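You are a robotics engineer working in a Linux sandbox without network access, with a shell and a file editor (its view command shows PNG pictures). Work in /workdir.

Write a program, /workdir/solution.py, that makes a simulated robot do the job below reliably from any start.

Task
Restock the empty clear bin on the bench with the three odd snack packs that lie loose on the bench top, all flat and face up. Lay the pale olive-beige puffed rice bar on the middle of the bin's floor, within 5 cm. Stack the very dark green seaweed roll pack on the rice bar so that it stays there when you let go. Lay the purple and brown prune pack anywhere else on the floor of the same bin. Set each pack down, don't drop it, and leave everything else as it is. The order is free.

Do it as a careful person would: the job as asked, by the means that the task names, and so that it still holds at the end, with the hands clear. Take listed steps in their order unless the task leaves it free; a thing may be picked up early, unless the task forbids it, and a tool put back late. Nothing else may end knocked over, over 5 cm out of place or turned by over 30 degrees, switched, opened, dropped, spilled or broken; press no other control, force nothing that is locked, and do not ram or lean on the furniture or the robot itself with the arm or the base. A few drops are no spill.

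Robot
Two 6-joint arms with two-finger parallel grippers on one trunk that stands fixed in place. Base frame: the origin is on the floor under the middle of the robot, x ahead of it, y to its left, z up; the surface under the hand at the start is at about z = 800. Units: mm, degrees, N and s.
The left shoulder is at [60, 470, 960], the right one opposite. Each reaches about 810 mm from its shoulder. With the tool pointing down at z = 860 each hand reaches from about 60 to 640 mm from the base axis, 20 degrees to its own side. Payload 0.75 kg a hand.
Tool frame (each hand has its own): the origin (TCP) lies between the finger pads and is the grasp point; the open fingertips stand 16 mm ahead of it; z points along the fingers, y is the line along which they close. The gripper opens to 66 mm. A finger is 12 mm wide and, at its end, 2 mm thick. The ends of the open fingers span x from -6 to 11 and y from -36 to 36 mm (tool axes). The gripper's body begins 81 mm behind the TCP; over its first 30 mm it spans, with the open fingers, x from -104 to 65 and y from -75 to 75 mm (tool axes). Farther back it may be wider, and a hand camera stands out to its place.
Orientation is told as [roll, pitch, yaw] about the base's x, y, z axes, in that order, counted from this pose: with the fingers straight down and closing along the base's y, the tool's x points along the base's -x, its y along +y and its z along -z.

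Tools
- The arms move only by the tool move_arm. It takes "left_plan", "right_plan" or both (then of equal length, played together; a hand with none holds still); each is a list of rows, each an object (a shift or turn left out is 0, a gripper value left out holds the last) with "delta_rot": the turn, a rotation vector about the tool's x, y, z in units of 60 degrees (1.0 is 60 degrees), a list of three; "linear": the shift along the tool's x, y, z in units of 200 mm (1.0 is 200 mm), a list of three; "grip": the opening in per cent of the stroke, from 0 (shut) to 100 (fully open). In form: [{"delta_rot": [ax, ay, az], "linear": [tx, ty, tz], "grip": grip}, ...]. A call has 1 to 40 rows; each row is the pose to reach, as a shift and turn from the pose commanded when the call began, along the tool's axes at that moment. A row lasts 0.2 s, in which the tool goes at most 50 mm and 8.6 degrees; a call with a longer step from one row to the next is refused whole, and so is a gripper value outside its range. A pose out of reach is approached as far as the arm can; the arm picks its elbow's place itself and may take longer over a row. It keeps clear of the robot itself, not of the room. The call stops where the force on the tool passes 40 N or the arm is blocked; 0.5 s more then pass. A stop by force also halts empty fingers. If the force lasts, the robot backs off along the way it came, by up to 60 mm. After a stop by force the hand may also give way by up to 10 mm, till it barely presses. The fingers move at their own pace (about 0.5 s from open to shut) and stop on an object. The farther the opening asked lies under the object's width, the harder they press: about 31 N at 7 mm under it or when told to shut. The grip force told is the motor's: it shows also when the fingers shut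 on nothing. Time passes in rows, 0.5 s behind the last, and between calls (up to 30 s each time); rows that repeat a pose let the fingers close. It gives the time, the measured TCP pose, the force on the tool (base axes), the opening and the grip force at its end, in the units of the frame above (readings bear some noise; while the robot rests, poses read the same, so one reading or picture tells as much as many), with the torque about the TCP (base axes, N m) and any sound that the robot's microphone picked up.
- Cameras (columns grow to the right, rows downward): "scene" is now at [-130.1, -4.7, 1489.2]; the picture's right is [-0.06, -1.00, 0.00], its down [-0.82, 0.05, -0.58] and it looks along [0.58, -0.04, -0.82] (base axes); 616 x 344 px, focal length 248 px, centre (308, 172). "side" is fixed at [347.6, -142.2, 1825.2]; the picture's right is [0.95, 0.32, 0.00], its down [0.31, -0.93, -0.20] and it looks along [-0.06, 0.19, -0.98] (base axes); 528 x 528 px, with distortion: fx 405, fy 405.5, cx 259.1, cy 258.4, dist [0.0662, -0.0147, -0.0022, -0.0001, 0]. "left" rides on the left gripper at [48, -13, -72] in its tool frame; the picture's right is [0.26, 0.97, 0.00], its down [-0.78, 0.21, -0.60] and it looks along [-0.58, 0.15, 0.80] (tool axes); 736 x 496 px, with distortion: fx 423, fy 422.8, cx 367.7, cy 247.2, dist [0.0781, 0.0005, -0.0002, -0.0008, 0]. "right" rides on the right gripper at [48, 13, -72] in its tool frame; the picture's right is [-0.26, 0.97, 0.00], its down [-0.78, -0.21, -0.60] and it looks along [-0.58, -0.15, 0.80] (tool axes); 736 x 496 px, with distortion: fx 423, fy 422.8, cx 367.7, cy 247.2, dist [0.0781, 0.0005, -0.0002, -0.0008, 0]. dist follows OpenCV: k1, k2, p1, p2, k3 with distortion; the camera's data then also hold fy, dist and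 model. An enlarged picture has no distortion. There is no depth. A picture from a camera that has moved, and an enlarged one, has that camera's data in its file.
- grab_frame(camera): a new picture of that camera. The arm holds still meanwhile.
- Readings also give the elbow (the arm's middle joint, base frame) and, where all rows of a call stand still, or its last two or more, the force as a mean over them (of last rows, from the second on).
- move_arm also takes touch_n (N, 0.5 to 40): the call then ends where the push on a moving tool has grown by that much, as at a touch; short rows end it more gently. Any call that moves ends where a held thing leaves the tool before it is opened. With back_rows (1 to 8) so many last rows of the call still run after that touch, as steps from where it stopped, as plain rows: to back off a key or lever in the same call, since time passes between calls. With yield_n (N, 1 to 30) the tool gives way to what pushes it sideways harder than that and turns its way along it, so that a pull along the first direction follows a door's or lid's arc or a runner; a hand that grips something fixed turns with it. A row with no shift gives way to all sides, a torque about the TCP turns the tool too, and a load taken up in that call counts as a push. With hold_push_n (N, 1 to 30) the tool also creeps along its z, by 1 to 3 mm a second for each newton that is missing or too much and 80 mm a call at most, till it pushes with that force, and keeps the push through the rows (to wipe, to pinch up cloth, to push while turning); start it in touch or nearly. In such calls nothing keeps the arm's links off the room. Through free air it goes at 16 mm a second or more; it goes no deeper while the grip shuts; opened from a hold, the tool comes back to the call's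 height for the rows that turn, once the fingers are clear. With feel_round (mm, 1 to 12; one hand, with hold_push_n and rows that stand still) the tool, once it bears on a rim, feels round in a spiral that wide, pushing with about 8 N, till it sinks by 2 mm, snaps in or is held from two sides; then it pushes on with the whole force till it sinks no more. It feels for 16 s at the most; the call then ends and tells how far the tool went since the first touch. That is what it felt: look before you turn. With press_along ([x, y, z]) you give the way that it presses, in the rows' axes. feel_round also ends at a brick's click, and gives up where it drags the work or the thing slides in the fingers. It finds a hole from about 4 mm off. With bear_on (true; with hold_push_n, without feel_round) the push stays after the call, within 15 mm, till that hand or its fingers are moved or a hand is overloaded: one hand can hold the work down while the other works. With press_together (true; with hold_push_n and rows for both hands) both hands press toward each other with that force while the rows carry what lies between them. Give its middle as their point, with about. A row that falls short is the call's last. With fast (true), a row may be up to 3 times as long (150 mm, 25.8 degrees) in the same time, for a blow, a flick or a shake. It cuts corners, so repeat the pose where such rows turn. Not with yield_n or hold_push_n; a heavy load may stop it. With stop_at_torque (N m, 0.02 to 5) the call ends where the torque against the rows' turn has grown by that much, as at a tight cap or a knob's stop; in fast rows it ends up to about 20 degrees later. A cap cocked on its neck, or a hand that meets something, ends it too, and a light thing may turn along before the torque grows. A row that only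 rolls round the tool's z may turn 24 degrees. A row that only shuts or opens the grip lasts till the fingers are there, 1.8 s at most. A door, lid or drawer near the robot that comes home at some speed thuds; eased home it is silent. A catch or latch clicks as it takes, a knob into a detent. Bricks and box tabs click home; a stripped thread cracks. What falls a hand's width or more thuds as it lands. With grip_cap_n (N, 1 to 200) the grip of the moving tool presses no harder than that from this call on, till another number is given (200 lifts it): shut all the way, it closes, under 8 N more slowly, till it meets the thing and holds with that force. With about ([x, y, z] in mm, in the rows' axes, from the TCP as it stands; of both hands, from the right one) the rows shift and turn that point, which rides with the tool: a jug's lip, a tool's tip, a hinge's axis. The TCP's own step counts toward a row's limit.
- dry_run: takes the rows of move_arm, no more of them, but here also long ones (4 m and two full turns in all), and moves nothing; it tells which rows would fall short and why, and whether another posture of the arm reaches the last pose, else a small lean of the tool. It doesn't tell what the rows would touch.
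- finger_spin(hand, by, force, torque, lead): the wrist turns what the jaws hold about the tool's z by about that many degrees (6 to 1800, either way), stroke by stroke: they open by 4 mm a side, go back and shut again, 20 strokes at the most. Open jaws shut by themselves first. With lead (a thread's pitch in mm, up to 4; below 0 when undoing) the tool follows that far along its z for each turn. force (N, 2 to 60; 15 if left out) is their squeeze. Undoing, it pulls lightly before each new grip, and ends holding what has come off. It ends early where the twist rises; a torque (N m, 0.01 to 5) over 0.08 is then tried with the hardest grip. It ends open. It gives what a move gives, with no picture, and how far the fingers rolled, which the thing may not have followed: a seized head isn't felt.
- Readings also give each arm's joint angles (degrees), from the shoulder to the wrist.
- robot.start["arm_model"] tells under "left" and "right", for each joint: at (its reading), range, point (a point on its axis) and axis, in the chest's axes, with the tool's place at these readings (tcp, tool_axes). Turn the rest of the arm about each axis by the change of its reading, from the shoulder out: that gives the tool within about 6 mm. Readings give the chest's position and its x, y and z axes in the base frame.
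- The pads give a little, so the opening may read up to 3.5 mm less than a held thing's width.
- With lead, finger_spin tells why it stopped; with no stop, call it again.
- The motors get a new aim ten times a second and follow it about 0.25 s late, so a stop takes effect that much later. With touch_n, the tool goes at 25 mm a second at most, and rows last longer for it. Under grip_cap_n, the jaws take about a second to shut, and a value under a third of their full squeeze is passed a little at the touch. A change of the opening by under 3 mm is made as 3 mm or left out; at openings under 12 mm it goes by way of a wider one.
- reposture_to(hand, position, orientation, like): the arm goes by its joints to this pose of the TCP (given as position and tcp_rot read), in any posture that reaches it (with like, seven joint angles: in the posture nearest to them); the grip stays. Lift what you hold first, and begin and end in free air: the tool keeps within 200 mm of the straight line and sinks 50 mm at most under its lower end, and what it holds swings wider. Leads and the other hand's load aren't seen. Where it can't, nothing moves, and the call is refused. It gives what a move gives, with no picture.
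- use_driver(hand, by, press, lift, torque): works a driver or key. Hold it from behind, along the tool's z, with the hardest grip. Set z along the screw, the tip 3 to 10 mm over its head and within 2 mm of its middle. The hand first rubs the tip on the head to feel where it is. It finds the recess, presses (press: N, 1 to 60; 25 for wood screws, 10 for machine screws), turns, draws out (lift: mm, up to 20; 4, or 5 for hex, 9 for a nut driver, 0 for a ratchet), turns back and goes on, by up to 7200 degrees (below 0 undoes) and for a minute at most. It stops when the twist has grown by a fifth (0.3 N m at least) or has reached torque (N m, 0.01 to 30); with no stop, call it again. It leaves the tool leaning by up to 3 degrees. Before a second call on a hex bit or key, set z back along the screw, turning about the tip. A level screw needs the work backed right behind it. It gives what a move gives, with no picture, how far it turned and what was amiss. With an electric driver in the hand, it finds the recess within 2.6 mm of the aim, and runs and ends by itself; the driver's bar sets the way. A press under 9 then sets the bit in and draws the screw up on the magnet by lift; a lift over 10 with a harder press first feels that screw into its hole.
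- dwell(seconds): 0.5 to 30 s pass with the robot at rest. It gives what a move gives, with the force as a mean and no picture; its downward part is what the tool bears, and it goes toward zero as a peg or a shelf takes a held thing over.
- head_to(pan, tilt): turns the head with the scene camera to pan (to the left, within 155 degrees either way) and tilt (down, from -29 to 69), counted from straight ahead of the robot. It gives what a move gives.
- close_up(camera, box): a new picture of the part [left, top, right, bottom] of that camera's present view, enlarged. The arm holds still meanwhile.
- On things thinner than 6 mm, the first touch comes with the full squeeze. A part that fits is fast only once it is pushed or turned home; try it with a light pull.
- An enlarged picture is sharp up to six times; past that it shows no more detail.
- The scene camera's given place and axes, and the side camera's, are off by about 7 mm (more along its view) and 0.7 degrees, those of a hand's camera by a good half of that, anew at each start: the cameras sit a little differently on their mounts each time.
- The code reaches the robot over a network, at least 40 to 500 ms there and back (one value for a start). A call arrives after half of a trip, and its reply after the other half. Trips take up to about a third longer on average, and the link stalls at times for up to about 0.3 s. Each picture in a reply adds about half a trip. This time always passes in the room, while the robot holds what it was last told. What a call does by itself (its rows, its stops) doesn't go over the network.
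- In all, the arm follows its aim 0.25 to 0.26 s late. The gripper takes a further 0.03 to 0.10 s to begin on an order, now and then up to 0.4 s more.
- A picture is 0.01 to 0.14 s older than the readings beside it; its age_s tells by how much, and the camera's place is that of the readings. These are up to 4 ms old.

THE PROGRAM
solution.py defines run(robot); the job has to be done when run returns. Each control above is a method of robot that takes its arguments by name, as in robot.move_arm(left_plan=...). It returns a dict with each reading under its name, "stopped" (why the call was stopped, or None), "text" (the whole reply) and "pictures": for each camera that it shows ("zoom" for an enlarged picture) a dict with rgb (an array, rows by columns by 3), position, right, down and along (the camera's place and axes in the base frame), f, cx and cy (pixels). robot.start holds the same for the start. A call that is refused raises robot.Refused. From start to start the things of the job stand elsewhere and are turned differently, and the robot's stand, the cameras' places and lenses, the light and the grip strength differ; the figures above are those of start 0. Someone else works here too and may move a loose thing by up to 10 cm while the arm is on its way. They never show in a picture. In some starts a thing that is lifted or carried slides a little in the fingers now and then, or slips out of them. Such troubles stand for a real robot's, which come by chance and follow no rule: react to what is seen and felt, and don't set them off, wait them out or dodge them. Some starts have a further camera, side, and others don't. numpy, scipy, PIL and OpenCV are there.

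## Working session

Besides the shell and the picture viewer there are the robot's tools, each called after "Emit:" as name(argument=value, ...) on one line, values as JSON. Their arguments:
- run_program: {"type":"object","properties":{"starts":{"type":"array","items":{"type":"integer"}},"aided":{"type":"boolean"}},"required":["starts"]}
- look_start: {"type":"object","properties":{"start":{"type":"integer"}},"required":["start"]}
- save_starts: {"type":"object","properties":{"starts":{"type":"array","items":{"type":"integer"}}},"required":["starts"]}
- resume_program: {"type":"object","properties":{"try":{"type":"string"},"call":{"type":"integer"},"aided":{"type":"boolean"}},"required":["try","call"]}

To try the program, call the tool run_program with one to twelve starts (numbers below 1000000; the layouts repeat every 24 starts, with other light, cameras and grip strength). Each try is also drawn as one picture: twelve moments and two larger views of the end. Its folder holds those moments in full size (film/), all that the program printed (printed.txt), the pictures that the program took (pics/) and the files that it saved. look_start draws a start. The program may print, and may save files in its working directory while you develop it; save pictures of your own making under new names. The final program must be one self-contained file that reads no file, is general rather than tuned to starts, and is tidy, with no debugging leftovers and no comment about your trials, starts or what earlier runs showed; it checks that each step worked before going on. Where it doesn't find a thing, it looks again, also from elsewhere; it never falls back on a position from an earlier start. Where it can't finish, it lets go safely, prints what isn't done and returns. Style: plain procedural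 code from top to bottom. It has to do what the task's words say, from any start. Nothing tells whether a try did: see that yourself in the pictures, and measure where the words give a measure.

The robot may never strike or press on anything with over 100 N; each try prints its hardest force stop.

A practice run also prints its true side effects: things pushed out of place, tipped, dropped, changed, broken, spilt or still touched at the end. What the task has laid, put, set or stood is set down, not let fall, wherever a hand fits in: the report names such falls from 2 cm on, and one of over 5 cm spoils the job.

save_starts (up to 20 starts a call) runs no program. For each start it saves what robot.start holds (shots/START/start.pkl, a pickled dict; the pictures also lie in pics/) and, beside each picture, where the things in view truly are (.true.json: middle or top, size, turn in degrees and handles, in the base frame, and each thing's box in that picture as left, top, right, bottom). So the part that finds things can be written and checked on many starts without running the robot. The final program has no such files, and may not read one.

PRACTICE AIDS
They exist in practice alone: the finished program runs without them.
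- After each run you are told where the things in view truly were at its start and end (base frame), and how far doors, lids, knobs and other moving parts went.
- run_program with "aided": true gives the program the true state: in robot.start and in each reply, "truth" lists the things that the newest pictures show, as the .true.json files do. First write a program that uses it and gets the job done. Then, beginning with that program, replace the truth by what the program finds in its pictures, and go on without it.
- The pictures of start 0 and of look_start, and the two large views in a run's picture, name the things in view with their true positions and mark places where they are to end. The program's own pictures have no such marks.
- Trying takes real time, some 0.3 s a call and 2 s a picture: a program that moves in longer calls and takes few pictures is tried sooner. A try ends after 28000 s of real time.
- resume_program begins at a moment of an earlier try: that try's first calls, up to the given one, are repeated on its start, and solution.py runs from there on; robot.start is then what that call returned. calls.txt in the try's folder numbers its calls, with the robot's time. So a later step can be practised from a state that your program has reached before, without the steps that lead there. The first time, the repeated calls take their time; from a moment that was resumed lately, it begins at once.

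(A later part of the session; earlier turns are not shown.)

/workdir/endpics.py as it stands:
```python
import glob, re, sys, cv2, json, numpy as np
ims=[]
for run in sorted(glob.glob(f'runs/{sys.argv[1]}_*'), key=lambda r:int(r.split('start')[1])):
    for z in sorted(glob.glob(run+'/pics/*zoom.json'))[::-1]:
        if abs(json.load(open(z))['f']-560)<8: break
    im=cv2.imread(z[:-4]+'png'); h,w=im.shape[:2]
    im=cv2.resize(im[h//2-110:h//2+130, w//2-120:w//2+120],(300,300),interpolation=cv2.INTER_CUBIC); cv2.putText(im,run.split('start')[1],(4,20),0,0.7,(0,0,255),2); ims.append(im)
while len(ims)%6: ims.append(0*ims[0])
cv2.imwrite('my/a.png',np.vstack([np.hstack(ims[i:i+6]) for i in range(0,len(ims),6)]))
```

View /workdir/my/a.png

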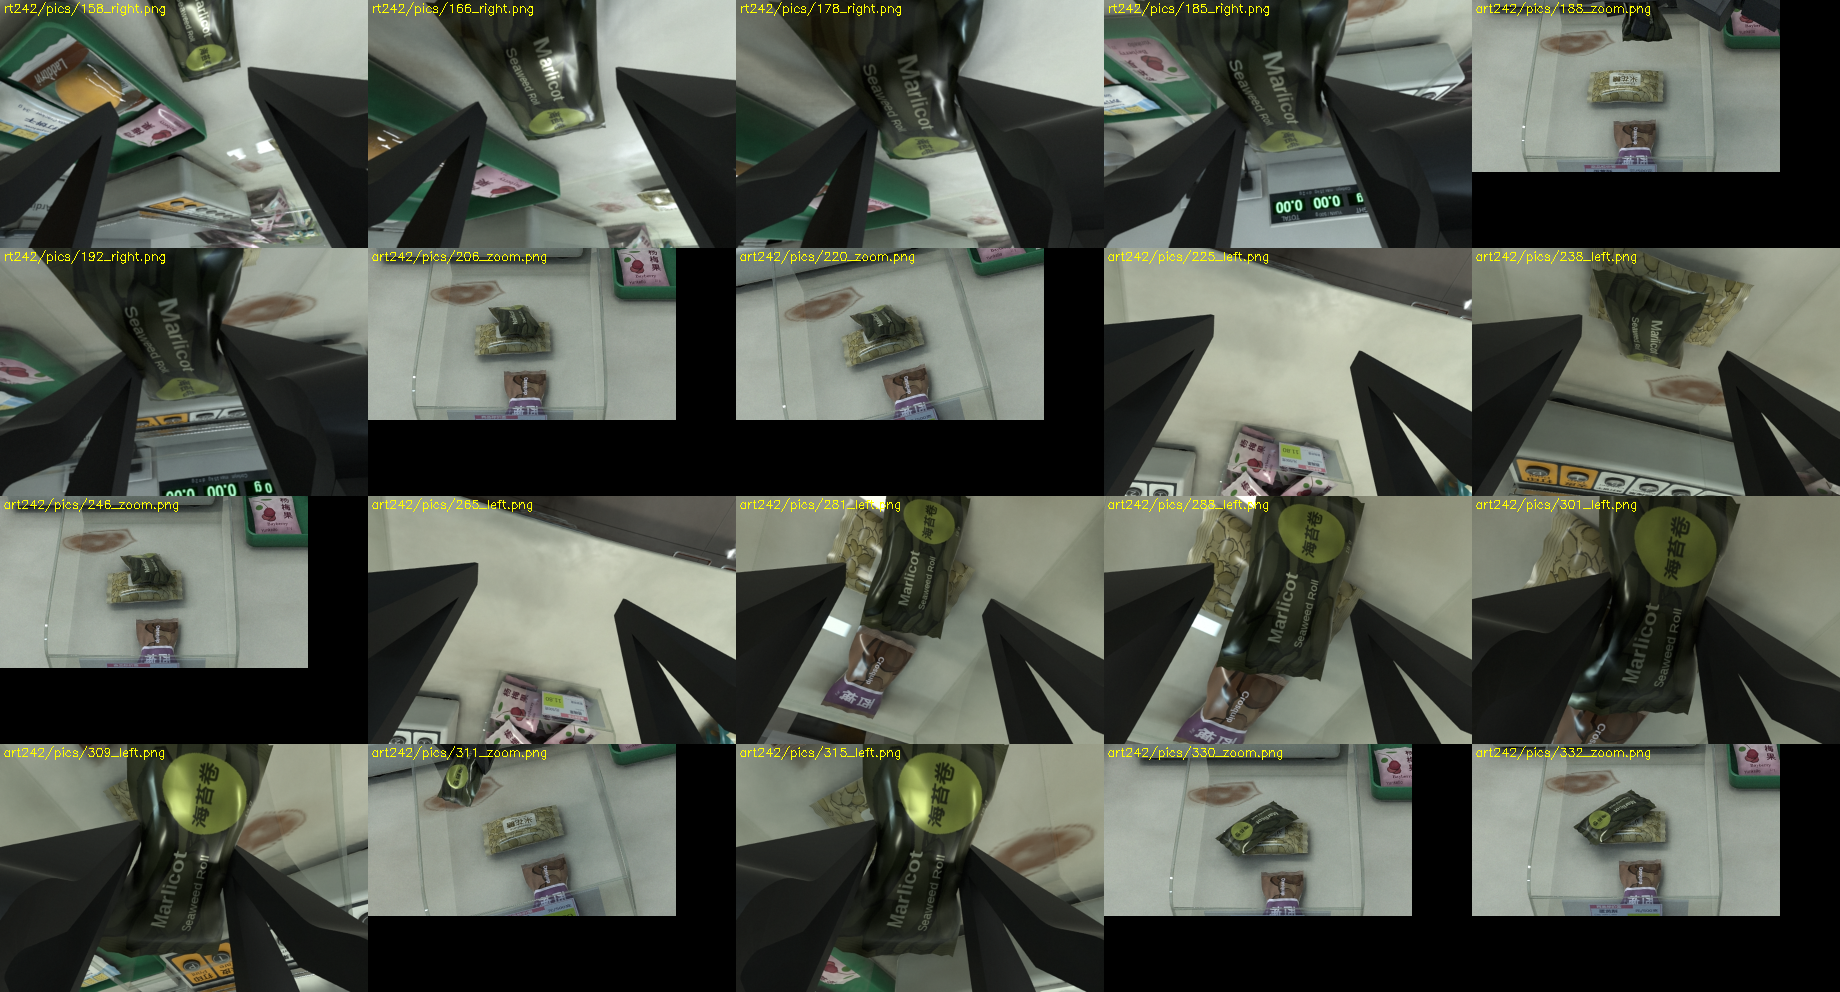

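Emit:
run_program(starts=[252,253,254,255,256,257,258,259,260,261,262,263])

```text
start 252: the program ran to its end; ended at 232 s after 174 calls; force stops 0; side effects: none; picture: runs/031_start252/film.png
truly, at the start (base frame, mm): puffed rice bar middle [321.0, 228.0, 814.0], turned -105.0 degrees; egg yolk cake bin top [400.0, 0.0, 804.0], turned -90.0 degrees; seaweed roll pack middle [433.0, -216.0, 811.0], turned -41.0 degrees; prune pack middle [276.0, -318.0, 811.0], turned -11.0 degrees; egg yolk cake bin middle [398.0, 0.0, 862.0], turned -90.0 degrees; egg cake pack middle [556.0, -288.0, 819.0], turned -93.0 degrees; bayberry sachet middle [565.0, -187.0, 812.0], turned -86.0 degrees; cracker key middle [621.0, 23.0, 880.0], slid to -0.0 (shut 0.0, open 2.0); bayberry key middle [621.0, 65.0, 880.0], slid to -0.0 (shut 0.0, open 2.0); tare key middle [621.0, -19.0, 880.0], slid to -0.0 (shut 0.0, open 2.0); egg cake key middle [621.0, 107.0, 880.0], slid to -0.0 (shut 0.0, open 2.0); print key middle [621.0, -61.0, 880.0], slid to -0.0 (shut 0.0, open 2.0); ginger key middle [621.0, 149.0, 880.0], slid to -0.0 (shut 0.0, open 2.0); returns tray middle [600.0, -245.0, 815.0], turned -90.0 degrees; wafer key middle [621.0, 191.0, 880.0], slid to -0.0 (shut 0.0, open 2.0); soda cracker pack middle [645.0, -290.0, 816.0], turned -88.0 degrees
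truly, at the end (base frame, mm): puffed rice bar middle [381.0, -17.0, 816.0]; egg yolk cake bin top [406.0, -5.0, 804.0], turned -91.0 degrees; seaweed roll pack middle [387.0, -23.0, 836.0]; prune pack middle [479.0, 17.0, 813.0]; bayberry sachet middle [567.0, 449.0, 880.0], turned 61.0 degrees; bayberry sachet middle [589.0, 466.0, 897.0], turned -92.0 degrees; bayberry sachet middle [563.0, 434.0, 846.0], turned -149.0 degrees; bayberry sachet middle [540.0, 338.0, 849.0], turned 173.0 degrees; bayberry sachet middle [624.0, 450.0, 905.0], turned -74.0 degrees; bayberry sachet middle [601.0, 451.0, 858.0], turned 82.0 degrees; bayberry sachet middle [570.0, 452.0, 813.0], turned 68.0 degrees; paper bag middle [590.0, -500.0, 890.0]; bayberry sachet middle [602.0, 345.0, 888.0], turned 150.0 degrees; bayberry sachet middle [553.0, 333.0, 825.0], turned -91.0 degrees; bayberry sachet middle [657.0, 467.0, 905.0], turned 88.0 degrees; bayberry sachet middle [604.0, 333.0, 848.0], turned 100.0 degrees
truly, parts that move: cracker key slides from 0 (shut) to 2 (open) mm: -0 at the start, -0 to -0 on the way, -0 at the end; bayberry key slides from 0 (shut) to 2 (open) mm: -0 at the start, -0 to -0 on the way, -0 at the end; tare key slides from 0 (shut) to 2 (open) mm: -0 at the start, -0 to -0 on the way, -0 at the end; egg cake key slides from 0 (shut) to 2 (open) mm: -0 at the start, -0 to -0 on the way, -0 at the end; print key slides from 0 (shut) to 2 (open) mm: -0 at the start, -0 to -0 on the way, -0 at the end; ginger key slides from 0 (shut) to 2 (open) mm: -0 at the start, -0 to -0 on the way, -0 at the end; wafer key slides from 0 (shut) to 2 (open) mm: -0 at the start, -0 to -0 on the way, -0 at the end; top middle bench drawer slides from 0 (shut) to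 400 (open) mm: 0 at the start, 0 to 0 on the way, 0 at the end
Done: the three packs lie in the bin as asked.

start 253: the program ran to its end; ended at 293 s after 267 calls; force stops 0; side effects: none; picture: runs/031_start253/film.png
truly, at the start (base frame, mm): puffed rice bar middle [512.0, 241.0, 814.0], turned 7.0 degrees; egg yolk cake bin top [419.0, 68.0, 804.0], turned 85.0 degrees; seaweed roll pack middle [480.0, -207.0, 811.0], turned -73.0 degrees; prune pack middle [348.0, -184.0, 811.0], turned -136.0 degrees; ginger biscuit pack middle [589.0, 884.0, 834.0], turned -91.0 degrees; ginger biscuit pack middle [654.0, 882.0, 880.0], turned -91.0 degrees; ginger biscuit pack middle [635.0, 883.0, 834.0], turned -91.0 degrees; ginger biscuit pack middle [606.0, 989.0, 878.0], turned -88.0 degrees; ginger biscuit pack middle [591.0, 990.0, 833.0], turned -91.0 degrees; ginger biscuit pack middle [682.0, 882.0, 837.0], turned -91.0 degrees; ginger biscuit pack middle [639.0, 989.0, 836.0], turned -91.0 degrees; egg yolk cake bin middle [421.0, 68.0, 862.0], turned 85.0 degrees; bayberry sachet middle [639.0, 516.0, 897.0], turned -92.0 degrees; bayberry sachet middle [617.0, 499.0, 880.0], turned 61.0 degrees; ginger biscuit pack middle [723.0, 883.0, 837.0], turned -91.0 degrees; ginger biscuit pack middle [689.0, 981.0, 885.0], turned -83.0 degrees
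truly, at the end (base frame, mm): puffed rice bar middle [427.0, 58.0, 816.0]; egg yolk cake bin top [419.0, 68.0, 804.0], turned 85.0 degrees; seaweed roll pack middle [422.0, 50.0, 836.0]; prune pack middle [347.0, 81.0, 813.0]; bayberry sachet middle [617.0, 499.0, 880.0], turned 61.0 degrees; bayberry sachet middle [590.0, 388.0, 849.0], turned 173.0 degrees; bayberry sachet middle [639.0, 516.0, 897.0], turned -92.0 degrees; bayberry sachet middle [613.0, 484.0, 846.0], turned -149.0 degrees; bayberry sachet middle [603.0, 383.0, 825.0], turned -91.0 degrees; bayberry sachet middle [652.0, 395.0, 888.0], turned 150.0 degrees; paper bag middle [640.0, -450.0, 890.0]; bayberry sachet middle [674.0, 500.0, 905.0], turned -74.0 degrees; bayberry sachet middle [651.0, 501.0, 858.0], turned 82.0 degrees; bayberry sachet middle [654.0, 383.0, 848.0], turned 100.0 degrees; bayberry sachet middle [694.0, 388.0, 909.0], turned -176.0 degrees; bayberry sachet middle [707.0, 517.0, 905.0], turned 88.0 degrees
truly, parts that move: wafer key slides from 0 (shut) to 2 (open) mm: -0 at the start, -0 to -0 on the way, -0 at the end; ginger key slides from 0 (shut) to 2 (open) mm: -0 at the start, -0 to -0 on the way, -0 at the end; egg cake key slides from 0 (shut) to 2 (open) mm: -0 at the start, -0 to -0 on the way, -0 at the end; bayberry key slides from 0 (shut) to 2 (open) mm: -0 at the start, -0 to -0 on the way, -0 at the end; cracker key slides from 0 (shut) to 2 (open) mm: -0 at the start, -0 to -0 on the way, -0 at the end; tare key slides from 0 (shut) to 2 (open) mm: -0 at the start, -0 to -0 on the way, -0 at the end; top middle bench drawer slides from 0 (shut) to 400 (open) mm: 0 at the start, 0 to 0 on the way, 0 at the end; print key slides from 0 (shut) to 2 (open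) mm: -0 at the start, -0 to -0 on the way, -0 at the end
Done: the three packs lie in the bin as asked.

start 254: the program ran to its end; ended at 228 s after 179 calls; force stops 0; side effects: none; picture: runs/031_start254/film.png
truly, at the start (base frame, mm): puffed rice bar middle [372.0, 195.0, 814.0], turned -55.0 degrees; egg yolk cake bin top [408.0, -56.0, 804.0], turned 92.0 degrees; seaweed roll pack middle [496.0, -334.0, 811.0], turned -103.0 degrees; prune pack middle [352.0, -380.0, 811.0], turned 53.0 degrees; egg yolk cake bin middle [409.0, -56.0, 862.0], turned 92.0 degrees; bayberry key middle [671.0, 15.0, 880.0], slid to -0.0 (shut 0.0, open 2.0); cracker key middle [671.0, -27.0, 880.0], slid to -0.0 (shut 0.0, open 2.0); egg cake key middle [671.0, 57.0, 880.0], slid to -0.0 (shut 0.0, open 2.0); tare key middle [671.0, -69.0, 880.0], slid to -0.0 (shut 0.0, open 2.0); ginger key middle [671.0, 99.0, 880.0], slid to -0.0 (shut 0.0, open 2.0); egg cake pack middle [606.0, -338.0, 819.0], turned -93.0 degrees; print key middle [671.0, -111.0, 880.0], slid to -0.0 (shut 0.0, open 2.0); wafer key middle [671.0, 141.0, 880.0], slid to -0.0 (shut 0.0, open 2.0); bayberry sachet middle [615.0, -237.0, 812.0], turned -86.0 degrees; returns tray middle [650.0, -295.0, 815.0], turned -90.0 degrees; bayberry sachet middle [590.0, 288.0, 849.0], turned 173.0 degrees
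truly, at the end (base frame, mm): puffed rice bar middle [382.0, -69.0, 816.0]; egg yolk cake bin top [408.0, -56.0, 804.0], turned 92.0 degrees; seaweed roll pack middle [377.0, -66.0, 836.0]; prune pack middle [482.0, -43.0, 813.0]; bayberry sachet middle [617.0, 399.0, 880.0], turned 61.0 degrees; bayberry sachet middle [639.0, 416.0, 897.0], turned -92.0 degrees; bayberry sachet middle [613.0, 384.0, 846.0], turned -149.0 degrees; bayberry sachet middle [590.0, 288.0, 849.0], turned 173.0 degrees; bayberry sachet middle [674.0, 400.0, 905.0], turned -74.0 degrees; paper bag middle [640.0, -550.0, 890.0]; egg cake pack middle [606.0, -338.0, 819.0], turned -93.0 degrees; bayberry sachet middle [603.0, 283.0, 825.0], turned -91.0 degrees; bayberry sachet middle [652.0, 295.0, 888.0], turned 150.0 degrees; bayberry sachet middle [707.0, 417.0, 905.0], turned 88.0 degrees
truly, parts that move: bayberry key slides from 0 (shut) to 2 (open) mm: -0 at the start, -0 to -0 on the way, -0 at the end; cracker key slides from 0 (shut) to 2 (open) mm: -0 at the start, -0 to -0 on the way, -0 at the end; egg cake key slides from 0 (shut) to 2 (open) mm: -0 at the start, -0 to -0 on the way, -0 at the end; tare key slides from 0 (shut) to 2 (open) mm: -0 at the start, -0 to -0 on the way, -0 at the end; ginger key slides from 0 (shut) to 2 (open) mm: -0 at the start, -0 to -0 on the way, -0 at the end; print key slides from 0 (shut) to 2 (open) mm: -0 at the start, -0 to -0 on the way, -0 at the end; wafer key slides from 0 (shut) to 2 (open) mm: -0 at the start, -0 to -0 on the way, -0 at the end; top middle bench drawer slides from 0 (shut) to 400 (open) mm: 0 at the start, 0 to 0 on the way, 0 at the end
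Done: the three packs lie in the bin as asked.

start 255: the program ran to its end; ended at 215 s after 183 calls; force stops 0; side effects: none; picture: runs/031_start255/film.png
truly, at the start (base frame, mm): puffed rice bar middle [458.0, 184.0, 814.0], turned 79.0 degrees; egg yolk cake bin top [400.0, 0.0, 804.0], turned -90.0 degrees; seaweed roll pack middle [441.0, -241.0, 811.0], turned 117.0 degrees; prune pack middle [280.0, -331.0, 811.0], turned -159.0 degrees; egg yolk cake bin middle [398.0, 0.0, 862.0], turned -90.0 degrees; bayberry key middle [621.0, 65.0, 880.0], slid to -0.0 (shut 0.0, open 2.0); cracker key middle [621.0, 23.0, 880.0], slid to -0.0 (shut 0.0, open 2.0); egg cake key middle [621.0, 107.0, 880.0], slid to -0.0 (shut 0.0, open 2.0); tare key middle [621.0, -19.0, 880.0], slid to -0.0 (shut 0.0, open 2.0); ginger key middle [621.0, 149.0, 880.0], slid to -0.0 (shut 0.0, open 2.0); print key middle [621.0, -61.0, 880.0], slid to -0.0 (shut 0.0, open 2.0); wafer key middle [621.0, 191.0, 880.0], slid to -0.0 (shut 0.0, open 2.0); egg cake pack middle [556.0, -288.0, 819.0], turned -93.0 degrees; bayberry sachet middle [565.0, -187.0, 812.0], turned -86.0 degrees; bayberry sachet middle [540.0, 338.0, 849.0], turned 173.0 degrees; returns tray middle [600.0, -245.0, 815.0], turned -90.0 degrees
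truly, at the end (base frame, mm): puffed rice bar middle [379.0, 15.0, 816.0]; egg yolk cake bin top [400.0, 0.0, 804.0], turned -90.0 degrees; seaweed roll pack middle [372.0, 10.0, 836.0]; prune pack middle [461.0, -2.0, 813.0]; bayberry sachet middle [567.0, 449.0, 880.0], turned 61.0 degrees; bayberry sachet middle [589.0, 466.0, 897.0], turned -92.0 degrees; bayberry sachet middle [563.0, 434.0, 846.0], turned -149.0 degrees; bayberry sachet middle [540.0, 338.0, 849.0], turned 173.0 degrees; bayberry sachet middle [624.0, 450.0, 905.0], turned -74.0 degrees; bayberry sachet middle [601.0, 451.0, 858.0], turned 82.0 degrees; paper bag middle [590.0, -500.0, 890.0]; bayberry sachet middle [570.0, 452.0, 813.0], turned 68.0 degrees; bayberry sachet middle [602.0, 345.0, 888.0], turned 150.0 degrees; bayberry sachet middle [553.0, 333.0, 825.0], turned -91.0 degrees; bayberry sachet middle [657.0, 467.0, 905.0], turned 88.0 degrees; bayberry sachet middle [604.0, 333.0, 848.0], turned 100.0 degrees
truly, parts that move: bayberry key slides from 0 (shut) to 2 (open) mm: -0 at the start, -0 to -0 on the way, -0 at the end; cracker key slides from 0 (shut) to 2 (open) mm: -0 at the start, -0 to -0 on the way, -0 at the end; egg cake key slides from 0 (shut) to 2 (open) mm: -0 at the start, -0 to -0 on the way, -0 at the end; tare key slides from 0 (shut) to 2 (open) mm: -0 at the start, -0 to -0 on the way, -0 at the end; ginger key slides from 0 (shut) to 2 (open) mm: -0 at the start, -0 to -0 on the way, -0 at the end; print key slides from 0 (shut) to 2 (open) mm: -0 at the start, -0 to -0 on the way, -0 at the end; wafer key slides from 0 (shut) to 2 (open) mm: -0 at the start, -0 to -0 on the way, -0 at the end; top middle bench drawer slides from 0 (shut) to 400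 (open) mm: 0 at the start, 0 to 0 on the way, 0 at the end
Done: the three packs lie in the bin as asked.

start 256: the program ran to its end; ended at 224 s after 182 calls; force stops 0; side effects: none; picture: runs/031_start256/film.png
truly, at the start (base frame, mm): puffed rice bar middle [302.0, 325.0, 814.0], turned 134.0 degrees; egg yolk cake bin top [400.0, 0.0, 804.0], turned -90.0 degrees; seaweed roll pack middle [409.0, -311.0, 811.0], turned -10.0 degrees; prune pack middle [327.0, -196.0, 811.0], turned -87.0 degrees; egg yolk cake bin middle [398.0, 0.0, 862.0], turned -90.0 degrees; ginger key middle [621.0, 149.0, 880.0], slid to -0.0 (shut 0.0, open 2.0); wafer key middle [621.0, 191.0, 880.0], slid to -0.0 (shut 0.0, open 2.0); egg cake key middle [621.0, 107.0, 880.0], slid to -0.0 (shut 0.0, open 2.0); bayberry key middle [621.0, 65.0, 880.0], slid to -0.0 (shut 0.0, open 2.0); bayberry sachet middle [540.0, 338.0, 849.0], turned 173.0 degrees; cracker key middle [621.0, 23.0, 880.0], slid to -0.0 (shut 0.0, open 2.0); bayberry sachet middle [553.0, 333.0, 825.0], turned -91.0 degrees; bayberry sachet middle [602.0, 345.0, 888.0], turned 150.0 degrees; tare key middle [621.0, -19.0, 880.0], slid to -0.0 (shut 0.0, open 2.0); bayberry sachet middle [604.0, 333.0, 848.0], turned 100.0 degrees; bayberry sachet middle [644.0, 338.0, 909.0], turned -176.0 degrees
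truly, at the end (base frame, mm): puffed rice bar middle [380.0, -13.0, 816.0]; egg yolk cake bin top [400.0, 0.0, 804.0], turned -90.0 degrees; seaweed roll pack middle [382.0, -11.0, 836.0]; prune pack middle [467.0, 22.0, 813.0]; bayberry sachet middle [567.0, 449.0, 880.0], turned 61.0 degrees; bayberry sachet middle [589.0, 466.0, 897.0], turned -92.0 degrees; bayberry sachet middle [563.0, 434.0, 846.0], turned -149.0 degrees; bayberry sachet middle [540.0, 338.0, 849.0], turned 173.0 degrees; bayberry sachet middle [624.0, 450.0, 905.0], turned -74.0 degrees; bayberry sachet middle [601.0, 451.0, 858.0], turned 82.0 degrees; bayberry sachet middle [570.0, 452.0, 813.0], turned 68.0 degrees; bayberry sachet middle [602.0, 345.0, 888.0], turned 150.0 degrees; paper bag middle [590.0, -500.0, 890.0]; bayberry sachet middle [553.0, 333.0, 825.0], turned -91.0 degrees; bayberry sachet middle [657.0, 467.0, 905.0], turned 88.0 degrees; bayberry sachet middle [610.0, 452.0, 824.0], turned -93.0 degrees
truly, parts that move: ginger key slides from 0 (shut) to 2 (open) mm: -0 at the start, -0 to -0 on the way, -0 at the end; wafer key slides from 0 (shut) to 2 (open) mm: -0 at the start, -0 to -0 on the way, -0 at the end; egg cake key slides from 0 (shut) to 2 (open) mm: -0 at the start, -0 to -0 on the way, -0 at the end; bayberry key slides from 0 (shut) to 2 (open) mm: -0 at the start, -0 to -0 on the way, -0 at the end; cracker key slides from 0 (shut) to 2 (open) mm: -0 at the start, -0 to -0 on the way, -0 at the end; tare key slides from 0 (shut) to 2 (open) mm: -0 at the start, -0 to -0 on the way, -0 at the end; top middle bench drawer slides from 0 (shut) to 400 (open) mm: 0 at the start, 0 to 0 on the way, 0 at the end; print key slides from 0 (shut) to 2 (open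) mm: -0 at the start, -0 to -0 on the way, -0 at the end
Done: the three packs lie in the bin as asked.

start 257: the program ran to its end; ended at 225 s after 175 calls; force stops 0; side effects: none; picture: runs/031_start257/film.png
truly, at the start (base frame, mm): puffed rice bar middle [386.0, 235.0, 814.0], turned -59.0 degrees; egg yolk cake bin top [450.0, 50.0, 804.0], turned -90.0 degrees; seaweed roll pack middle [464.0, -261.0, 811.0], turned 99.0 degrees; prune pack middle [351.0, -246.0, 811.0], turned 17.0 degrees; egg yolk cake bin middle [449.0, 50.0, 862.0], turned -90.0 degrees; cracker key middle [671.0, 73.0, 880.0], slid to -0.0 (shut 0.0, open 2.0); bayberry key middle [671.0, 115.0, 880.0], slid to -0.0 (shut 0.0, open 2.0); tare key middle [671.0, 31.0, 880.0], slid to -0.0 (shut 0.0, open 2.0); egg cake key middle [671.0, 157.0, 880.0], slid to -0.0 (shut 0.0, open 2.0); egg cake pack middle [606.0, -238.0, 819.0], turned -93.0 degrees; print key middle [671.0, -11.0, 880.0], slid to -0.0 (shut 0.0, open 2.0); ginger key middle [671.0, 199.0, 880.0], slid to -0.0 (shut 0.0, open 2.0); wafer key middle [671.0, 241.0, 880.0], slid to -0.0 (shut 0.0, open 2.0); bayberry sachet middle [615.0, -137.0, 812.0], turned -86.0 degrees; returns tray middle [650.0, -195.0, 815.0], turned -90.0 degrees; paper bag middle [640.0, -450.0, 890.0]
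truly, at the end (base frame, mm): puffed rice bar middle [466.0, 60.0, 816.0]; egg yolk cake bin top [450.0, 50.0, 804.0], turned -90.0 degrees; seaweed roll pack middle [464.0, 55.0, 836.0]; prune pack middle [376.0, 54.0, 813.0]; bayberry sachet middle [617.0, 499.0, 880.0], turned 61.0 degrees; bayberry sachet middle [590.0, 388.0, 849.0], turned 173.0 degrees; bayberry sachet middle [639.0, 516.0, 897.0], turned -92.0 degrees; bayberry sachet middle [613.0, 484.0, 846.0], turned -149.0 degrees; bayberry sachet middle [603.0, 383.0, 825.0], turned -91.0 degrees; bayberry sachet middle [652.0, 395.0, 888.0], turned 150.0 degrees; bayberry sachet middle [674.0, 500.0, 905.0], turned -74.0 degrees; paper bag middle [640.0, -450.0, 890.0]; bayberry sachet middle [620.0, 502.0, 813.0], turned 68.0 degrees; bayberry sachet middle [654.0, 383.0, 848.0], turned 100.0 degrees; bayberry sachet middle [694.0, 388.0, 909.0], turned -176.0 degrees; bayberry sachet middle [707.0, 517.0, 905.0], turned 88.0 degrees
truly, parts that move: cracker key slides from 0 (shut) to 2 (open) mm: -0 at the start, -0 to -0 on the way, -0 at the end; bayberry key slides from 0 (shut) to 2 (open) mm: -0 at the start, -0 to -0 on the way, -0 at the end; tare key slides from 0 (shut) to 2 (open) mm: -0 at the start, -0 to -0 on the way, -0 at the end; egg cake key slides from 0 (shut) to 2 (open) mm: -0 at the start, -0 to -0 on the way, -0 at the end; print key slides from 0 (shut) to 2 (open) mm: -0 at the start, -0 to -0 on the way, -0 at the end; ginger key slides from 0 (shut) to 2 (open) mm: -0 at the start, -0 to -0 on the way, -0 at the end; wafer key slides from 0 (shut) to 2 (open) mm: -0 at the start, -0 to -0 on the way, -0 at the end; top middle bench drawer slides from 0 (shut) to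 400 (open) mm: 0 at the start, 0 to 0 on the way, 0 at the end
Done: the three packs lie in the bin as asked.

start 258: the program ran to its end; ended at 309 s after 186 calls; force stops 0; side effects: none; picture: runs/031_start258/film.png
truly, at the start (base frame, mm): puffed rice bar middle [333.0, 266.0, 814.0], turned 50.0 degrees; egg yolk cake bin top [400.0, 50.0, 804.0], turned -90.0 degrees; seaweed roll pack middle [391.0, -147.0, 811.0], turned 142.0 degrees; prune pack middle [251.0, -138.0, 811.0], turned -94.0 degrees; egg yolk cake bin middle [398.0, 50.0, 862.0], turned -90.0 degrees; egg cake key middle [621.0, 157.0, 880.0], slid to -0.0 (shut 0.0, open 2.0); bayberry key middle [621.0, 115.0, 880.0], slid to -0.0 (shut 0.0, open 2.0); ginger key middle [621.0, 199.0, 880.0], slid to -0.0 (shut 0.0, open 2.0); cracker key middle [621.0, 73.0, 880.0], slid to -0.0 (shut 0.0, open 2.0); wafer key middle [621.0, 241.0, 880.0], slid to -0.0 (shut 0.0, open 2.0); tare key middle [621.0, 31.0, 880.0], slid to -0.0 (shut 0.0, open 2.0); print key middle [621.0, -11.0, 880.0], slid to -0.0 (shut 0.0, open 2.0); bayberry sachet middle [540.0, 388.0, 849.0], turned 173.0 degrees; bayberry sachet middle [553.0, 383.0, 825.0], turned -91.0 degrees; bayberry sachet middle [565.0, -137.0, 812.0], turned -86.0 degrees; bayberry sachet middle [602.0, 396.0, 888.0], turned 150.0 degrees
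truly, at the end (base frame, mm): puffed rice bar middle [427.0, 64.0, 815.0]; egg yolk cake bin top [400.0, 50.0, 804.0], turned -90.0 degrees; seaweed roll pack middle [433.0, 68.0, 836.0]; prune pack middle [334.0, 48.0, 813.0]; bayberry sachet middle [567.0, 499.0, 880.0], turned 61.0 degrees; bayberry sachet middle [540.0, 388.0, 849.0], turned 173.0 degrees; bayberry sachet middle [589.0, 516.0, 897.0], turned -92.0 degrees; bayberry sachet middle [563.0, 484.0, 846.0], turned -149.0 degrees; bayberry sachet middle [602.0, 396.0, 888.0], turned 150.0 degrees; bayberry sachet middle [553.0, 383.0, 825.0], turned -91.0 degrees; bayberry sachet middle [624.0, 500.0, 905.0], turned -74.0 degrees; paper bag middle [590.0, -450.0, 890.0]; bayberry sachet middle [604.0, 383.0, 848.0], turned 100.0 degrees; bayberry sachet middle [644.0, 388.0, 909.0], turned -176.0 degrees; bayberry sachet middle [657.0, 517.0, 905.0], turned 88.0 degrees; bayberry sachet middle [664.0, 373.0, 923.0], turned -93.0 degrees
truly, parts that move: egg cake key slides from 0 (shut) to 2 (open) mm: -0 at the start, -0 to -0 on the way, -0 at the end; bayberry key slides from 0 (shut) to 2 (open) mm: -0 at the start, -0 to -0 on the way, -0 at the end; ginger key slides from 0 (shut) to 2 (open) mm: -0 at the start, -0 to -0 on the way, -0 at the end; cracker key slides from 0 (shut) to 2 (open) mm: -0 at the start, -0 to -0 on the way, -0 at the end; wafer key slides from 0 (shut) to 2 (open) mm: -0 at the start, -0 to -0 on the way, -0 at the end; tare key slides from 0 (shut) to 2 (open) mm: -0 at the start, -0 to -0 on the way, -0 at the end; print key slides from 0 (shut) to 2 (open) mm: -0 at the start, -0 to -0 on the way, -0 at the end; top middle bench drawer slides from 0 (shut) to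 400 (open) mm: 0 at the start, 0 to 0 on the way, 0 at the end
Done: the three packs lie in the bin as asked.

start 259: the program ran to its end; ended at 288 s after 208 calls; force stops 0; side effects: none; picture: runs/031_start259/film.png
truly, at the start (base frame, mm): puffed rice bar middle [399.0, 268.0, 814.0], turned 124.0 degrees; egg yolk cake bin top [377.0, 37.0, 804.0], turned -109.0 degrees; seaweed roll pack middle [338.0, -264.0, 811.0], turned -13.0 degrees; prune pack middle [258.0, -379.0, 811.0], turned -108.0 degrees; egg yolk cake bin middle [376.0, 37.0, 862.0], turned -109.0 degrees; egg cake pack middle [556.0, -338.0, 819.0], turned -93.0 degrees; paper bag middle [590.0, -550.0, 890.0]; returns tray middle [600.0, -295.0, 815.0], turned -90.0 degrees; bayberry sachet middle [565.0, -237.0, 812.0], turned -86.0 degrees; soda cracker pack middle [645.0, -340.0, 816.0], turned -88.0 degrees; egg cake key middle [621.0, 57.0, 880.0], slid to -0.0 (shut 0.0, open 2.0); bayberry key middle [621.0, 15.0, 880.0], slid to -0.0 (shut 0.0, open 2.0); ginger key middle [621.0, 99.0, 880.0], slid to -0.0 (shut 0.0, open 2.0); cracker key middle [621.0, -27.0, 880.0], slid to -0.0 (shut 0.0, open 2.0); wafer key middle [621.0, 141.0, 880.0], slid to -0.0 (shut 0.0, open 2.0); tare key middle [621.0, -69.0, 880.0], slid to -0.0 (shut 0.0, open 2.0)
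truly, at the end (base frame, mm): puffed rice bar middle [404.0, 49.0, 816.0]; egg yolk cake bin top [377.0, 37.0, 804.0], turned -109.0 degrees; seaweed roll pack middle [405.0, 45.0, 837.0]; prune pack middle [303.0, 62.0, 813.0]; bayberry sachet middle [567.0, 399.0, 880.0], turned 61.0 degrees; bayberry sachet middle [589.0, 416.0, 897.0], turned -92.0 degrees; bayberry sachet middle [563.0, 384.0, 846.0], turned -149.0 degrees; bayberry sachet middle [624.0, 400.0, 905.0], turned -74.0 degrees; bayberry sachet middle [540.0, 288.0, 849.0], turned 173.0 degrees; bayberry sachet middle [601.0, 401.0, 858.0], turned 82.0 degrees; bayberry sachet middle [570.0, 402.0, 813.0], turned 68.0 degrees; paper bag middle [590.0, -550.0, 890.0]; bayberry sachet middle [602.0, 295.0, 888.0], turned 150.0 degrees; bayberry sachet middle [657.0, 417.0, 905.0], turned 88.0 degrees; egg cake pack middle [556.0, -338.0, 819.0], turned -93.0 degrees; bayberry sachet middle [553.0, 283.0, 825.0], turned -91.0 degrees
truly, parts that move: egg cake key slides from 0 (shut) to 2 (open) mm: -0 at the start, -0 to -0 on the way, -0 at the end; bayberry key slides from 0 (shut) to 2 (open) mm: -0 at the start, -0 to -0 on the way, -0 at the end; ginger key slides from 0 (shut) to 2 (open) mm: -0 at the start, -0 to -0 on the way, -0 at the end; cracker key slides from 0 (shut) to 2 (open) mm: -0 at the start, -0 to -0 on the way, -0 at the end; wafer key slides from 0 (shut) to 2 (open) mm: -0 at the start, -0 to -0 on the way, -0 at the end; tare key slides from 0 (shut) to 2 (open) mm: -0 at the start, -0 to -0 on the way, -0 at the end; print key slides from 0 (shut) to 2 (open) mm: -0 at the start, -0 to -0 on the way, -0 at the end; top middle bench drawer slides from 0 (shut) to 400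 (open) mm: 0 at the start, 0 to 0 on the way, 0 at the end
Done: the three packs lie in the bin as asked.

start 260: the program ran to its end; ended at 286 s after 231 calls; force stops 0; side effects: none; picture: runs/031_start260/film.png
truly, at the start (base frame, mm): puffed rice bar middle [316.0, 235.0, 814.0], turned 82.0 degrees; egg yolk cake bin top [450.0, -50.0, 804.0], turned -90.0 degrees; seaweed roll pack middle [464.0, -306.0, 811.0], turned -46.0 degrees; prune pack middle [327.0, -220.0, 811.0], turned -23.0 degrees; egg yolk cake bin middle [448.0, -50.0, 862.0], turned -90.0 degrees; egg cake pack middle [606.0, -338.0, 819.0], turned -93.0 degrees; egg cake key middle [671.0, 57.0, 880.0], slid to -0.0 (shut 0.0, open 2.0); ginger key middle [671.0, 99.0, 880.0], slid to -0.0 (shut 0.0, open 2.0); bayberry key middle [671.0, 15.0, 880.0], slid to -0.0 (shut 0.0, open 2.0); bayberry sachet middle [615.0, -237.0, 812.0], turned -86.0 degrees; wafer key middle [671.0, 141.0, 880.0], slid to -0.0 (shut 0.0, open 2.0); cracker key middle [671.0, -27.0, 880.0], slid to -0.0 (shut 0.0, open 2.0); tare key middle [671.0, -69.0, 880.0], slid to -0.0 (shut 0.0, open 2.0); bayberry sachet middle [590.0, 288.0, 849.0], turned 173.0 degrees; returns tray middle [650.0, -295.0, 815.0], turned -90.0 degrees; print key middle [671.0, -111.0, 880.0], slid to -0.0 (shut 0.0, open 2.0)
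truly, at the end (base frame, mm): puffed rice bar middle [429.0, -55.0, 816.0]; egg yolk cake bin top [452.0, -55.0, 804.0], turned -91.0 degrees; seaweed roll pack middle [432.0, -61.0, 837.0]; prune pack middle [518.0, -40.0, 813.0]; bayberry sachet middle [617.0, 399.0, 880.0], turned 61.0 degrees; bayberry sachet middle [639.0, 416.0, 897.0], turned -92.0 degrees; bayberry sachet middle [613.0, 384.0, 846.0], turned -149.0 degrees; bayberry sachet middle [590.0, 288.0, 849.0], turned 173.0 degrees; bayberry sachet middle [674.0, 400.0, 905.0], turned -74.0 degrees; bayberry sachet middle [651.0, 401.0, 858.0], turned 82.0 degrees; bayberry sachet middle [620.0, 402.0, 813.0], turned 68.0 degrees; paper bag middle [640.0, -550.0, 890.0]; bayberry sachet middle [603.0, 283.0, 825.0], turned -91.0 degrees; bayberry sachet middle [652.0, 295.0, 888.0], turned 150.0 degrees; egg cake pack middle [606.0, -338.0, 819.0], turned -93.0 degrees; bayberry sachet middle [707.0, 417.0, 905.0], turned 88.0 degrees
truly, parts that move: egg cake key slides from 0 (shut) to 2 (open) mm: -0 at the start, -0 to -0 on the way, -0 at the end; ginger key slides from 0 (shut) to 2 (open) mm: -0 at the start, -0 to -0 on the way, -0 at the end; bayberry key slides from 0 (shut) to 2 (open) mm: -0 at the start, -0 to -0 on the way, -0 at the end; wafer key slides from 0 (shut) to 2 (open) mm: -0 at the start, -0 to -0 on the way, -0 at the end; cracker key slides from 0 (shut) to 2 (open) mm: -0 at the start, -0 to -0 on the way, -0 at the end; tare key slides from 0 (shut) to 2 (open) mm: -0 at the start, -0 to -0 on the way, -0 at the end; print key slides from 0 (shut) to 2 (open) mm: -0 at the start, -0 to -0 on the way, -0 at the end; top middle bench drawer slides from 0 (shut) to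 400 (open) mm: 0 at the start, 0 to 0 on the way, 0 at the end
Done: the three packs lie in the bin as asked.

start 261: the program ran to its end; ended at 325 s after 222 calls; force stops 0; side effects: none; picture: runs/031_start261/film.png
truly, at the start (base frame, mm): puffed rice bar middle [341.0, 271.0, 814.0], turned 148.0 degrees; egg yolk cake bin top [389.0, -55.0, 804.0], turned -90.0 degrees; seaweed roll pack middle [402.0, -325.0, 811.0], turned -92.0 degrees; prune pack middle [301.0, -385.0, 811.0], turned 95.0 degrees; egg yolk cake bin middle [387.0, -55.0, 862.0], turned -90.0 degrees; bayberry key middle [621.0, 15.0, 880.0], slid to -0.0 (shut 0.0, open 2.0); cracker key middle [621.0, -27.0, 880.0], slid to -0.0 (shut 0.0, open 2.0); egg cake key middle [621.0, 57.0, 880.0], slid to -0.0 (shut 0.0, open 2.0); tare key middle [621.0, -69.0, 880.0], slid to -0.0 (shut 0.0, open 2.0); ginger key middle [621.0, 99.0, 880.0], slid to -0.0 (shut 0.0, open 2.0); print key middle [621.0, -111.0, 880.0], slid to -0.0 (shut 0.0, open 2.0); wafer key middle [621.0, 141.0, 880.0], slid to -0.0 (shut 0.0, open 2.0); egg cake pack middle [556.0, -338.0, 819.0], turned -93.0 degrees; bayberry sachet middle [565.0, -237.0, 812.0], turned -86.0 degrees; bayberry sachet middle [540.0, 288.0, 849.0], turned 173.0 degrees; bayberry sachet middle [553.0, 283.0, 825.0], turned -91.0 degrees
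truly, at the end (base frame, mm): puffed rice bar middle [369.0, -36.0, 816.0]; egg yolk cake bin top [389.0, -55.0, 804.0], turned -90.0 degrees; seaweed roll pack middle [365.0, -43.0, 836.0]; prune pack middle [460.0, -85.0, 813.0]; bayberry sachet middle [567.0, 399.0, 880.0], turned 61.0 degrees; bayberry sachet middle [589.0, 416.0, 897.0], turned -92.0 degrees; bayberry sachet middle [563.0, 384.0, 846.0], turned -149.0 degrees; bayberry sachet middle [624.0, 400.0, 905.0], turned -74.0 degrees; bayberry sachet middle [540.0, 288.0, 849.0], turned 173.0 degrees; bayberry sachet middle [570.0, 402.0, 813.0], turned 68.0 degrees; paper bag middle [590.0, -550.0, 890.0]; egg cake pack middle [556.0, -338.0, 819.0], turned -93.0 degrees; bayberry sachet middle [602.0, 295.0, 888.0], turned 150.0 degrees; bayberry sachet middle [657.0, 417.0, 905.0], turned 88.0 degrees; bayberry sachet middle [553.0, 283.0, 825.0], turned -91.0 degrees; bayberry sachet middle [587.0, 301.0, 814.0], turned -144.0 degrees
truly, parts that move: bayberry key slides from 0 (shut) to 2 (open) mm: -0 at the start, -0 to -0 on the way, -0 at the end; cracker key slides from 0 (shut) to 2 (open) mm: -0 at the start, -0 to -0 on the way, -0 at the end; egg cake key slides from 0 (shut) to 2 (open) mm: -0 at the start, -0 to -0 on the way, -0 at the end; tare key slides from 0 (shut) to 2 (open) mm: -0 at the start, -0 to -0 on the way, -0 at the end; ginger key slides from 0 (shut) to 2 (open) mm: -0 at the start, -0 to -0 on the way, -0 at the end; print key slides from 0 (shut) to 2 (open) mm: -0 at the start, -0 to -0 on the way, -0 at the end; wafer key slides from 0 (shut) to 2 (open) mm: -0 at the start, -0 to -0 on the way, -0 at the end; top middle bench drawer slides from 0 (shut)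 to 400 (open) mm: 0 at the start, 0 to 0 on the way, 0 at the end
Done: the three packs lie in the bin as asked.

start 262: the program ran to its end; ended at 256 s after 196 calls; force stops 0; side effects: none; picture: runs/031_start262/film.png
truly, at the start (base frame, mm): puffed rice bar middle [284.0, 210.0, 814.0], turned -106.0 degrees; egg yolk cake bin top [400.0, 0.0, 804.0], turned -90.0 degrees; seaweed roll pack middle [406.0, -304.0, 811.0], turned 10.0 degrees; prune pack middle [267.0, -304.0, 811.0], turned 41.0 degrees; egg yolk cake bin middle [398.0, 0.0, 862.0], turned -90.0 degrees; egg cake pack middle [556.0, -288.0, 819.0], turned -93.0 degrees; paper bag middle [590.0, -500.0, 890.0]; bayberry sachet middle [565.0, -187.0, 812.0], turned -86.0 degrees; returns tray middle [600.0, -245.0, 815.0], turned -90.0 degrees; cracker key middle [621.0, 23.0, 880.0], slid to -0.0 (shut 0.0, open 2.0); tare key middle [621.0, -19.0, 880.0], slid to -0.0 (shut 0.0, open 2.0); bayberry key middle [621.0, 65.0, 880.0], slid to -0.0 (shut 0.0, open 2.0); print key middle [621.0, -61.0, 880.0], slid to -0.0 (shut 0.0, open 2.0); egg cake key middle [621.0, 107.0, 880.0], slid to -0.0 (shut 0.0, open 2.0); soda cracker pack middle [645.0, -290.0, 816.0], turned -88.0 degrees; ginger key middle [621.0, 149.0, 880.0], slid to -0.0 (shut 0.0, open 2.0)
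truly, at the end (base frame, mm): puffed rice bar middle [382.0, 18.0, 816.0]; egg yolk cake bin top [400.0, 0.0, 804.0], turned -90.0 degrees; seaweed roll pack middle [381.0, 13.0, 837.0]; prune pack middle [461.0, -16.0, 813.0]; bayberry sachet middle [567.0, 449.0, 880.0], turned 61.0 degrees; bayberry sachet middle [589.0, 466.0, 897.0], turned -92.0 degrees; bayberry sachet middle [563.0, 434.0, 846.0], turned -149.0 degrees; bayberry sachet middle [540.0, 338.0, 849.0], turned 173.0 degrees; bayberry sachet middle [624.0, 450.0, 905.0], turned -74.0 degrees; paper bag middle [590.0, -500.0, 890.0]; bayberry sachet middle [601.0, 451.0, 858.0], turned 82.0 degrees; bayberry sachet middle [570.0, 452.0, 813.0], turned 68.0 degrees; bayberry sachet middle [602.0, 345.0, 888.0], turned 150.0 degrees; bayberry sachet middle [553.0, 333.0, 825.0], turned -91.0 degrees; bayberry sachet middle [657.0, 467.0, 905.0], turned 88.0 degrees; bayberry sachet middle [610.0, 452.0, 824.0], turned -93.0 degrees
truly, parts that move: cracker key slides from 0 (shut) to 2 (open) mm: -0 at the start, -0 to -0 on the way, -0 at the end; tare key slides from 0 (shut) to 2 (open) mm: -0 at the start, -0 to -0 on the way, -0 at the end; bayberry key slides from 0 (shut) to 2 (open) mm: -0 at the start, -0 to -0 on the way, -0 at the end; print key slides from 0 (shut) to 2 (open) mm: -0 at the start, -0 to -0 on the way, -0 at the end; egg cake key slides from 0 (shut) to 2 (open) mm: -0 at the start, -0 to -0 on the way, -0 at the end; ginger key slides from 0 (shut) to 2 (open) mm: -0 at the start, -0 to -0 on the way, -0 at the end; wafer key slides from 0 (shut) to 2 (open) mm: -0 at the start, -0 to -0 on the way, -0 at the end; top middle bench drawer slides from 0 (shut) to 400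 (open) mm: 0 at the start, 0 to 0 on the way, 0 at the end
Done: the three packs lie in the bin as asked.

start 263: the program ran to its end; ended at 281 s after 231 calls; force stops 0; side effects: none; picture: runs/031_start263/film.png
truly, at the start (base frame, mm): puffed rice bar middle [293.0, 360.0, 814.0], turned 70.0 degrees; egg yolk cake bin top [394.0, 114.0, 804.0], turned -93.0 degrees; seaweed roll pack middle [432.0, -130.0, 811.0], turned 37.0 degrees; prune pack middle [277.0, -291.0, 811.0], turned 114.0 degrees; egg yolk cake bin middle [393.0, 114.0, 862.0], turned -93.0 degrees; egg cake pack middle [556.0, -238.0, 819.0], turned -93.0 degrees; bayberry sachet middle [565.0, -137.0, 812.0], turned -86.0 degrees; returns tray middle [600.0, -195.0, 815.0], turned -90.0 degrees; print key middle [621.0, -11.0, 880.0], slid to -0.0 (shut 0.0, open 2.0); tare key middle [621.0, 31.0, 880.0], slid to -0.0 (shut 0.0, open 2.0); bayberry key middle [621.0, 115.0, 880.0], slid to -0.0 (shut 0.0, open 2.0); cracker key middle [621.0, 73.0, 880.0], slid to -0.0 (shut 0.0, open 2.0); egg cake key middle [621.0, 157.0, 880.0], slid to -0.0 (shut 0.0, open 2.0); ginger key middle [621.0, 199.0, 880.0], slid to -0.0 (shut 0.0, open 2.0); soda cracker pack middle [645.0, -240.0, 816.0], turned -88.0 degrees; wafer key middle [621.0, 241.0, 880.0], slid to -0.0 (shut 0.0, open 2.0)
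truly, at the end (base frame, mm): puffed rice bar middle [413.0, 105.0, 816.0]; egg yolk cake bin top [394.0, 114.0, 804.0], turned -93.0 degrees; seaweed roll pack middle [404.0, 113.0, 836.0]; prune pack middle [319.0, 142.0, 813.0]; bayberry sachet middle [567.0, 499.0, 880.0], turned 61.0 degrees; bayberry sachet middle [540.0, 388.0, 849.0], turned 173.0 degrees; bayberry sachet middle [589.0, 516.0, 897.0], turned -92.0 degrees; bayberry sachet middle [563.0, 484.0, 846.0], turned -149.0 degrees; bayberry sachet middle [602.0, 395.0, 888.0], turned 150.0 degrees; bayberry sachet middle [553.0, 383.0, 825.0], turned -91.0 degrees; bayberry sachet middle [624.0, 500.0, 905.0], turned -74.0 degrees; bayberry sachet middle [601.0, 501.0, 858.0], turned 82.0 degrees; paper bag middle [590.0, -450.0, 890.0]; bayberry sachet middle [604.0, 383.0, 848.0], turned 100.0 degrees; bayberry sachet middle [644.0, 388.0, 909.0], turned -176.0 degrees; bayberry sachet middle [587.0, 401.0, 814.0], turned -144.0 degrees
truly, parts that move: print key slides from 0 (shut) to 2 (open) mm: -0 at the start, -0 to -0 on the way, -0 at the end; tare key slides from 0 (shut) to 2 (open) mm: -0 at the start, -0 to -0 on the way, -0 at the end; bayberry key slides from 0 (shut) to 2 (open) mm: -0 at the start, -0 to -0 on the way, -0 at the end; cracker key slides from 0 (shut) to 2 (open) mm: -0 at the start, -0 to -0 on the way, -0 at the end; egg cake key slides from 0 (shut) to 2 (open) mm: -0 at the start, -0 to -0 on the way, -0 at the end; ginger key slides from 0 (shut) to 2 (open) mm: -0 at the start, -0 to -0 on the way, -0 at the end; wafer key slides from 0 (shut) to 2 (open) mm: -0 at the start, -0 to -0 on the way, -0 at the end; top middle bench drawer slides from 0 (shut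) to 400 (open) mm: 0 at the start, 0 to 0 on the way, 0 at the end
Done: the three packs lie in the bin as asked.
```

```bash
cd /workdir && python endpics.py 031 && md5sum solution.py runs/031_start263/solution.py && cat > my/seq.py <<'EOF'
import glob, json, sys
for run in sorted(glob.glob('runs/030_*') + glob.glob('runs/031_*'), key=lambda r: int(r.split('start')[1])):
    out = ''
    for z in sorted(glob.glob(run + '/pics/*.json')):
        k = z.split('_')[-1][:-5]
        if z.split('/')[-1].startswith('000'): continue
        if k == 'scene': out += ' |'
        elif k in ('left', 'right'): out += k[0]
    print(run.split('start')[1], out)
EOF
python my/seq.py
```

```text
27a118c82726d528df9a014a1b11ec9b  solution.py
27a118c82726d528df9a014a1b11ec9b  runs/031_start263/solution.py
240  |lllllll |rrrrrrr |rrrrrrrrr |
241  |lllllll |rrrrrrr |rrrrrrr | |rrrrrrrrr |
242  |lllllll |rrrrrrr |rrrrrrrrr | | |llll | | |lllllllll |
243  |lllllll |rrrrrrr |rrrrrrrrr |
244  |ll |lllllll |rrrrrrr |rrrr |rrrrrrrrr |
245  |lllllll |rrrrrrr |rrrrrrrrr |
246  |lllllll |rrrrrrr |rrrrrrrrr |
247  |ll |lllllll |rrrrrrr |lllllllll |
248  |ll |lllllll |rrrrrrr |rrrrrrr |rrr |
249  |lllllll |rr |rrrrrrr |rrrr |rrrrrrrrr |
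250  |lllllll |rrrrrrr |rrrrrrrr |rrr |
251  |lllllll |rrrrrrr |rrrrrrrrr |
252  |lllllll |rrrrrrr |rrrrrrrrr |
253  |ll |lllllll |rrrrr | |rrrrrrr |rrrrrrrrr |
254  |lllllll |rrrrrrr |rrrrrrrrr |
255  |lllllll |rrrrrrr |rrrrrrrrr |
256  |lllllll |rrrrrrr |rrrrrrrrr |
257  |lllllll |rrrrrrr |rrrrrrrrr |
258  |lllllll |rrrrrrr |rrrrrrrrr |
259  |lllllll |rrrrrrr |rrrr |rrrrrrrrr |
260  |lllllll |rr |rrrrrrr |rrrrrrrrr |
261  |lllllll |rrrrrrr |rrrrrrr |rrrrrrrrr |
262  |lllllll |rrrrrrr |rrrrrrrrr |
263  |lllllll |rrrrrrr |rrrrrrr |lllllllll |
```

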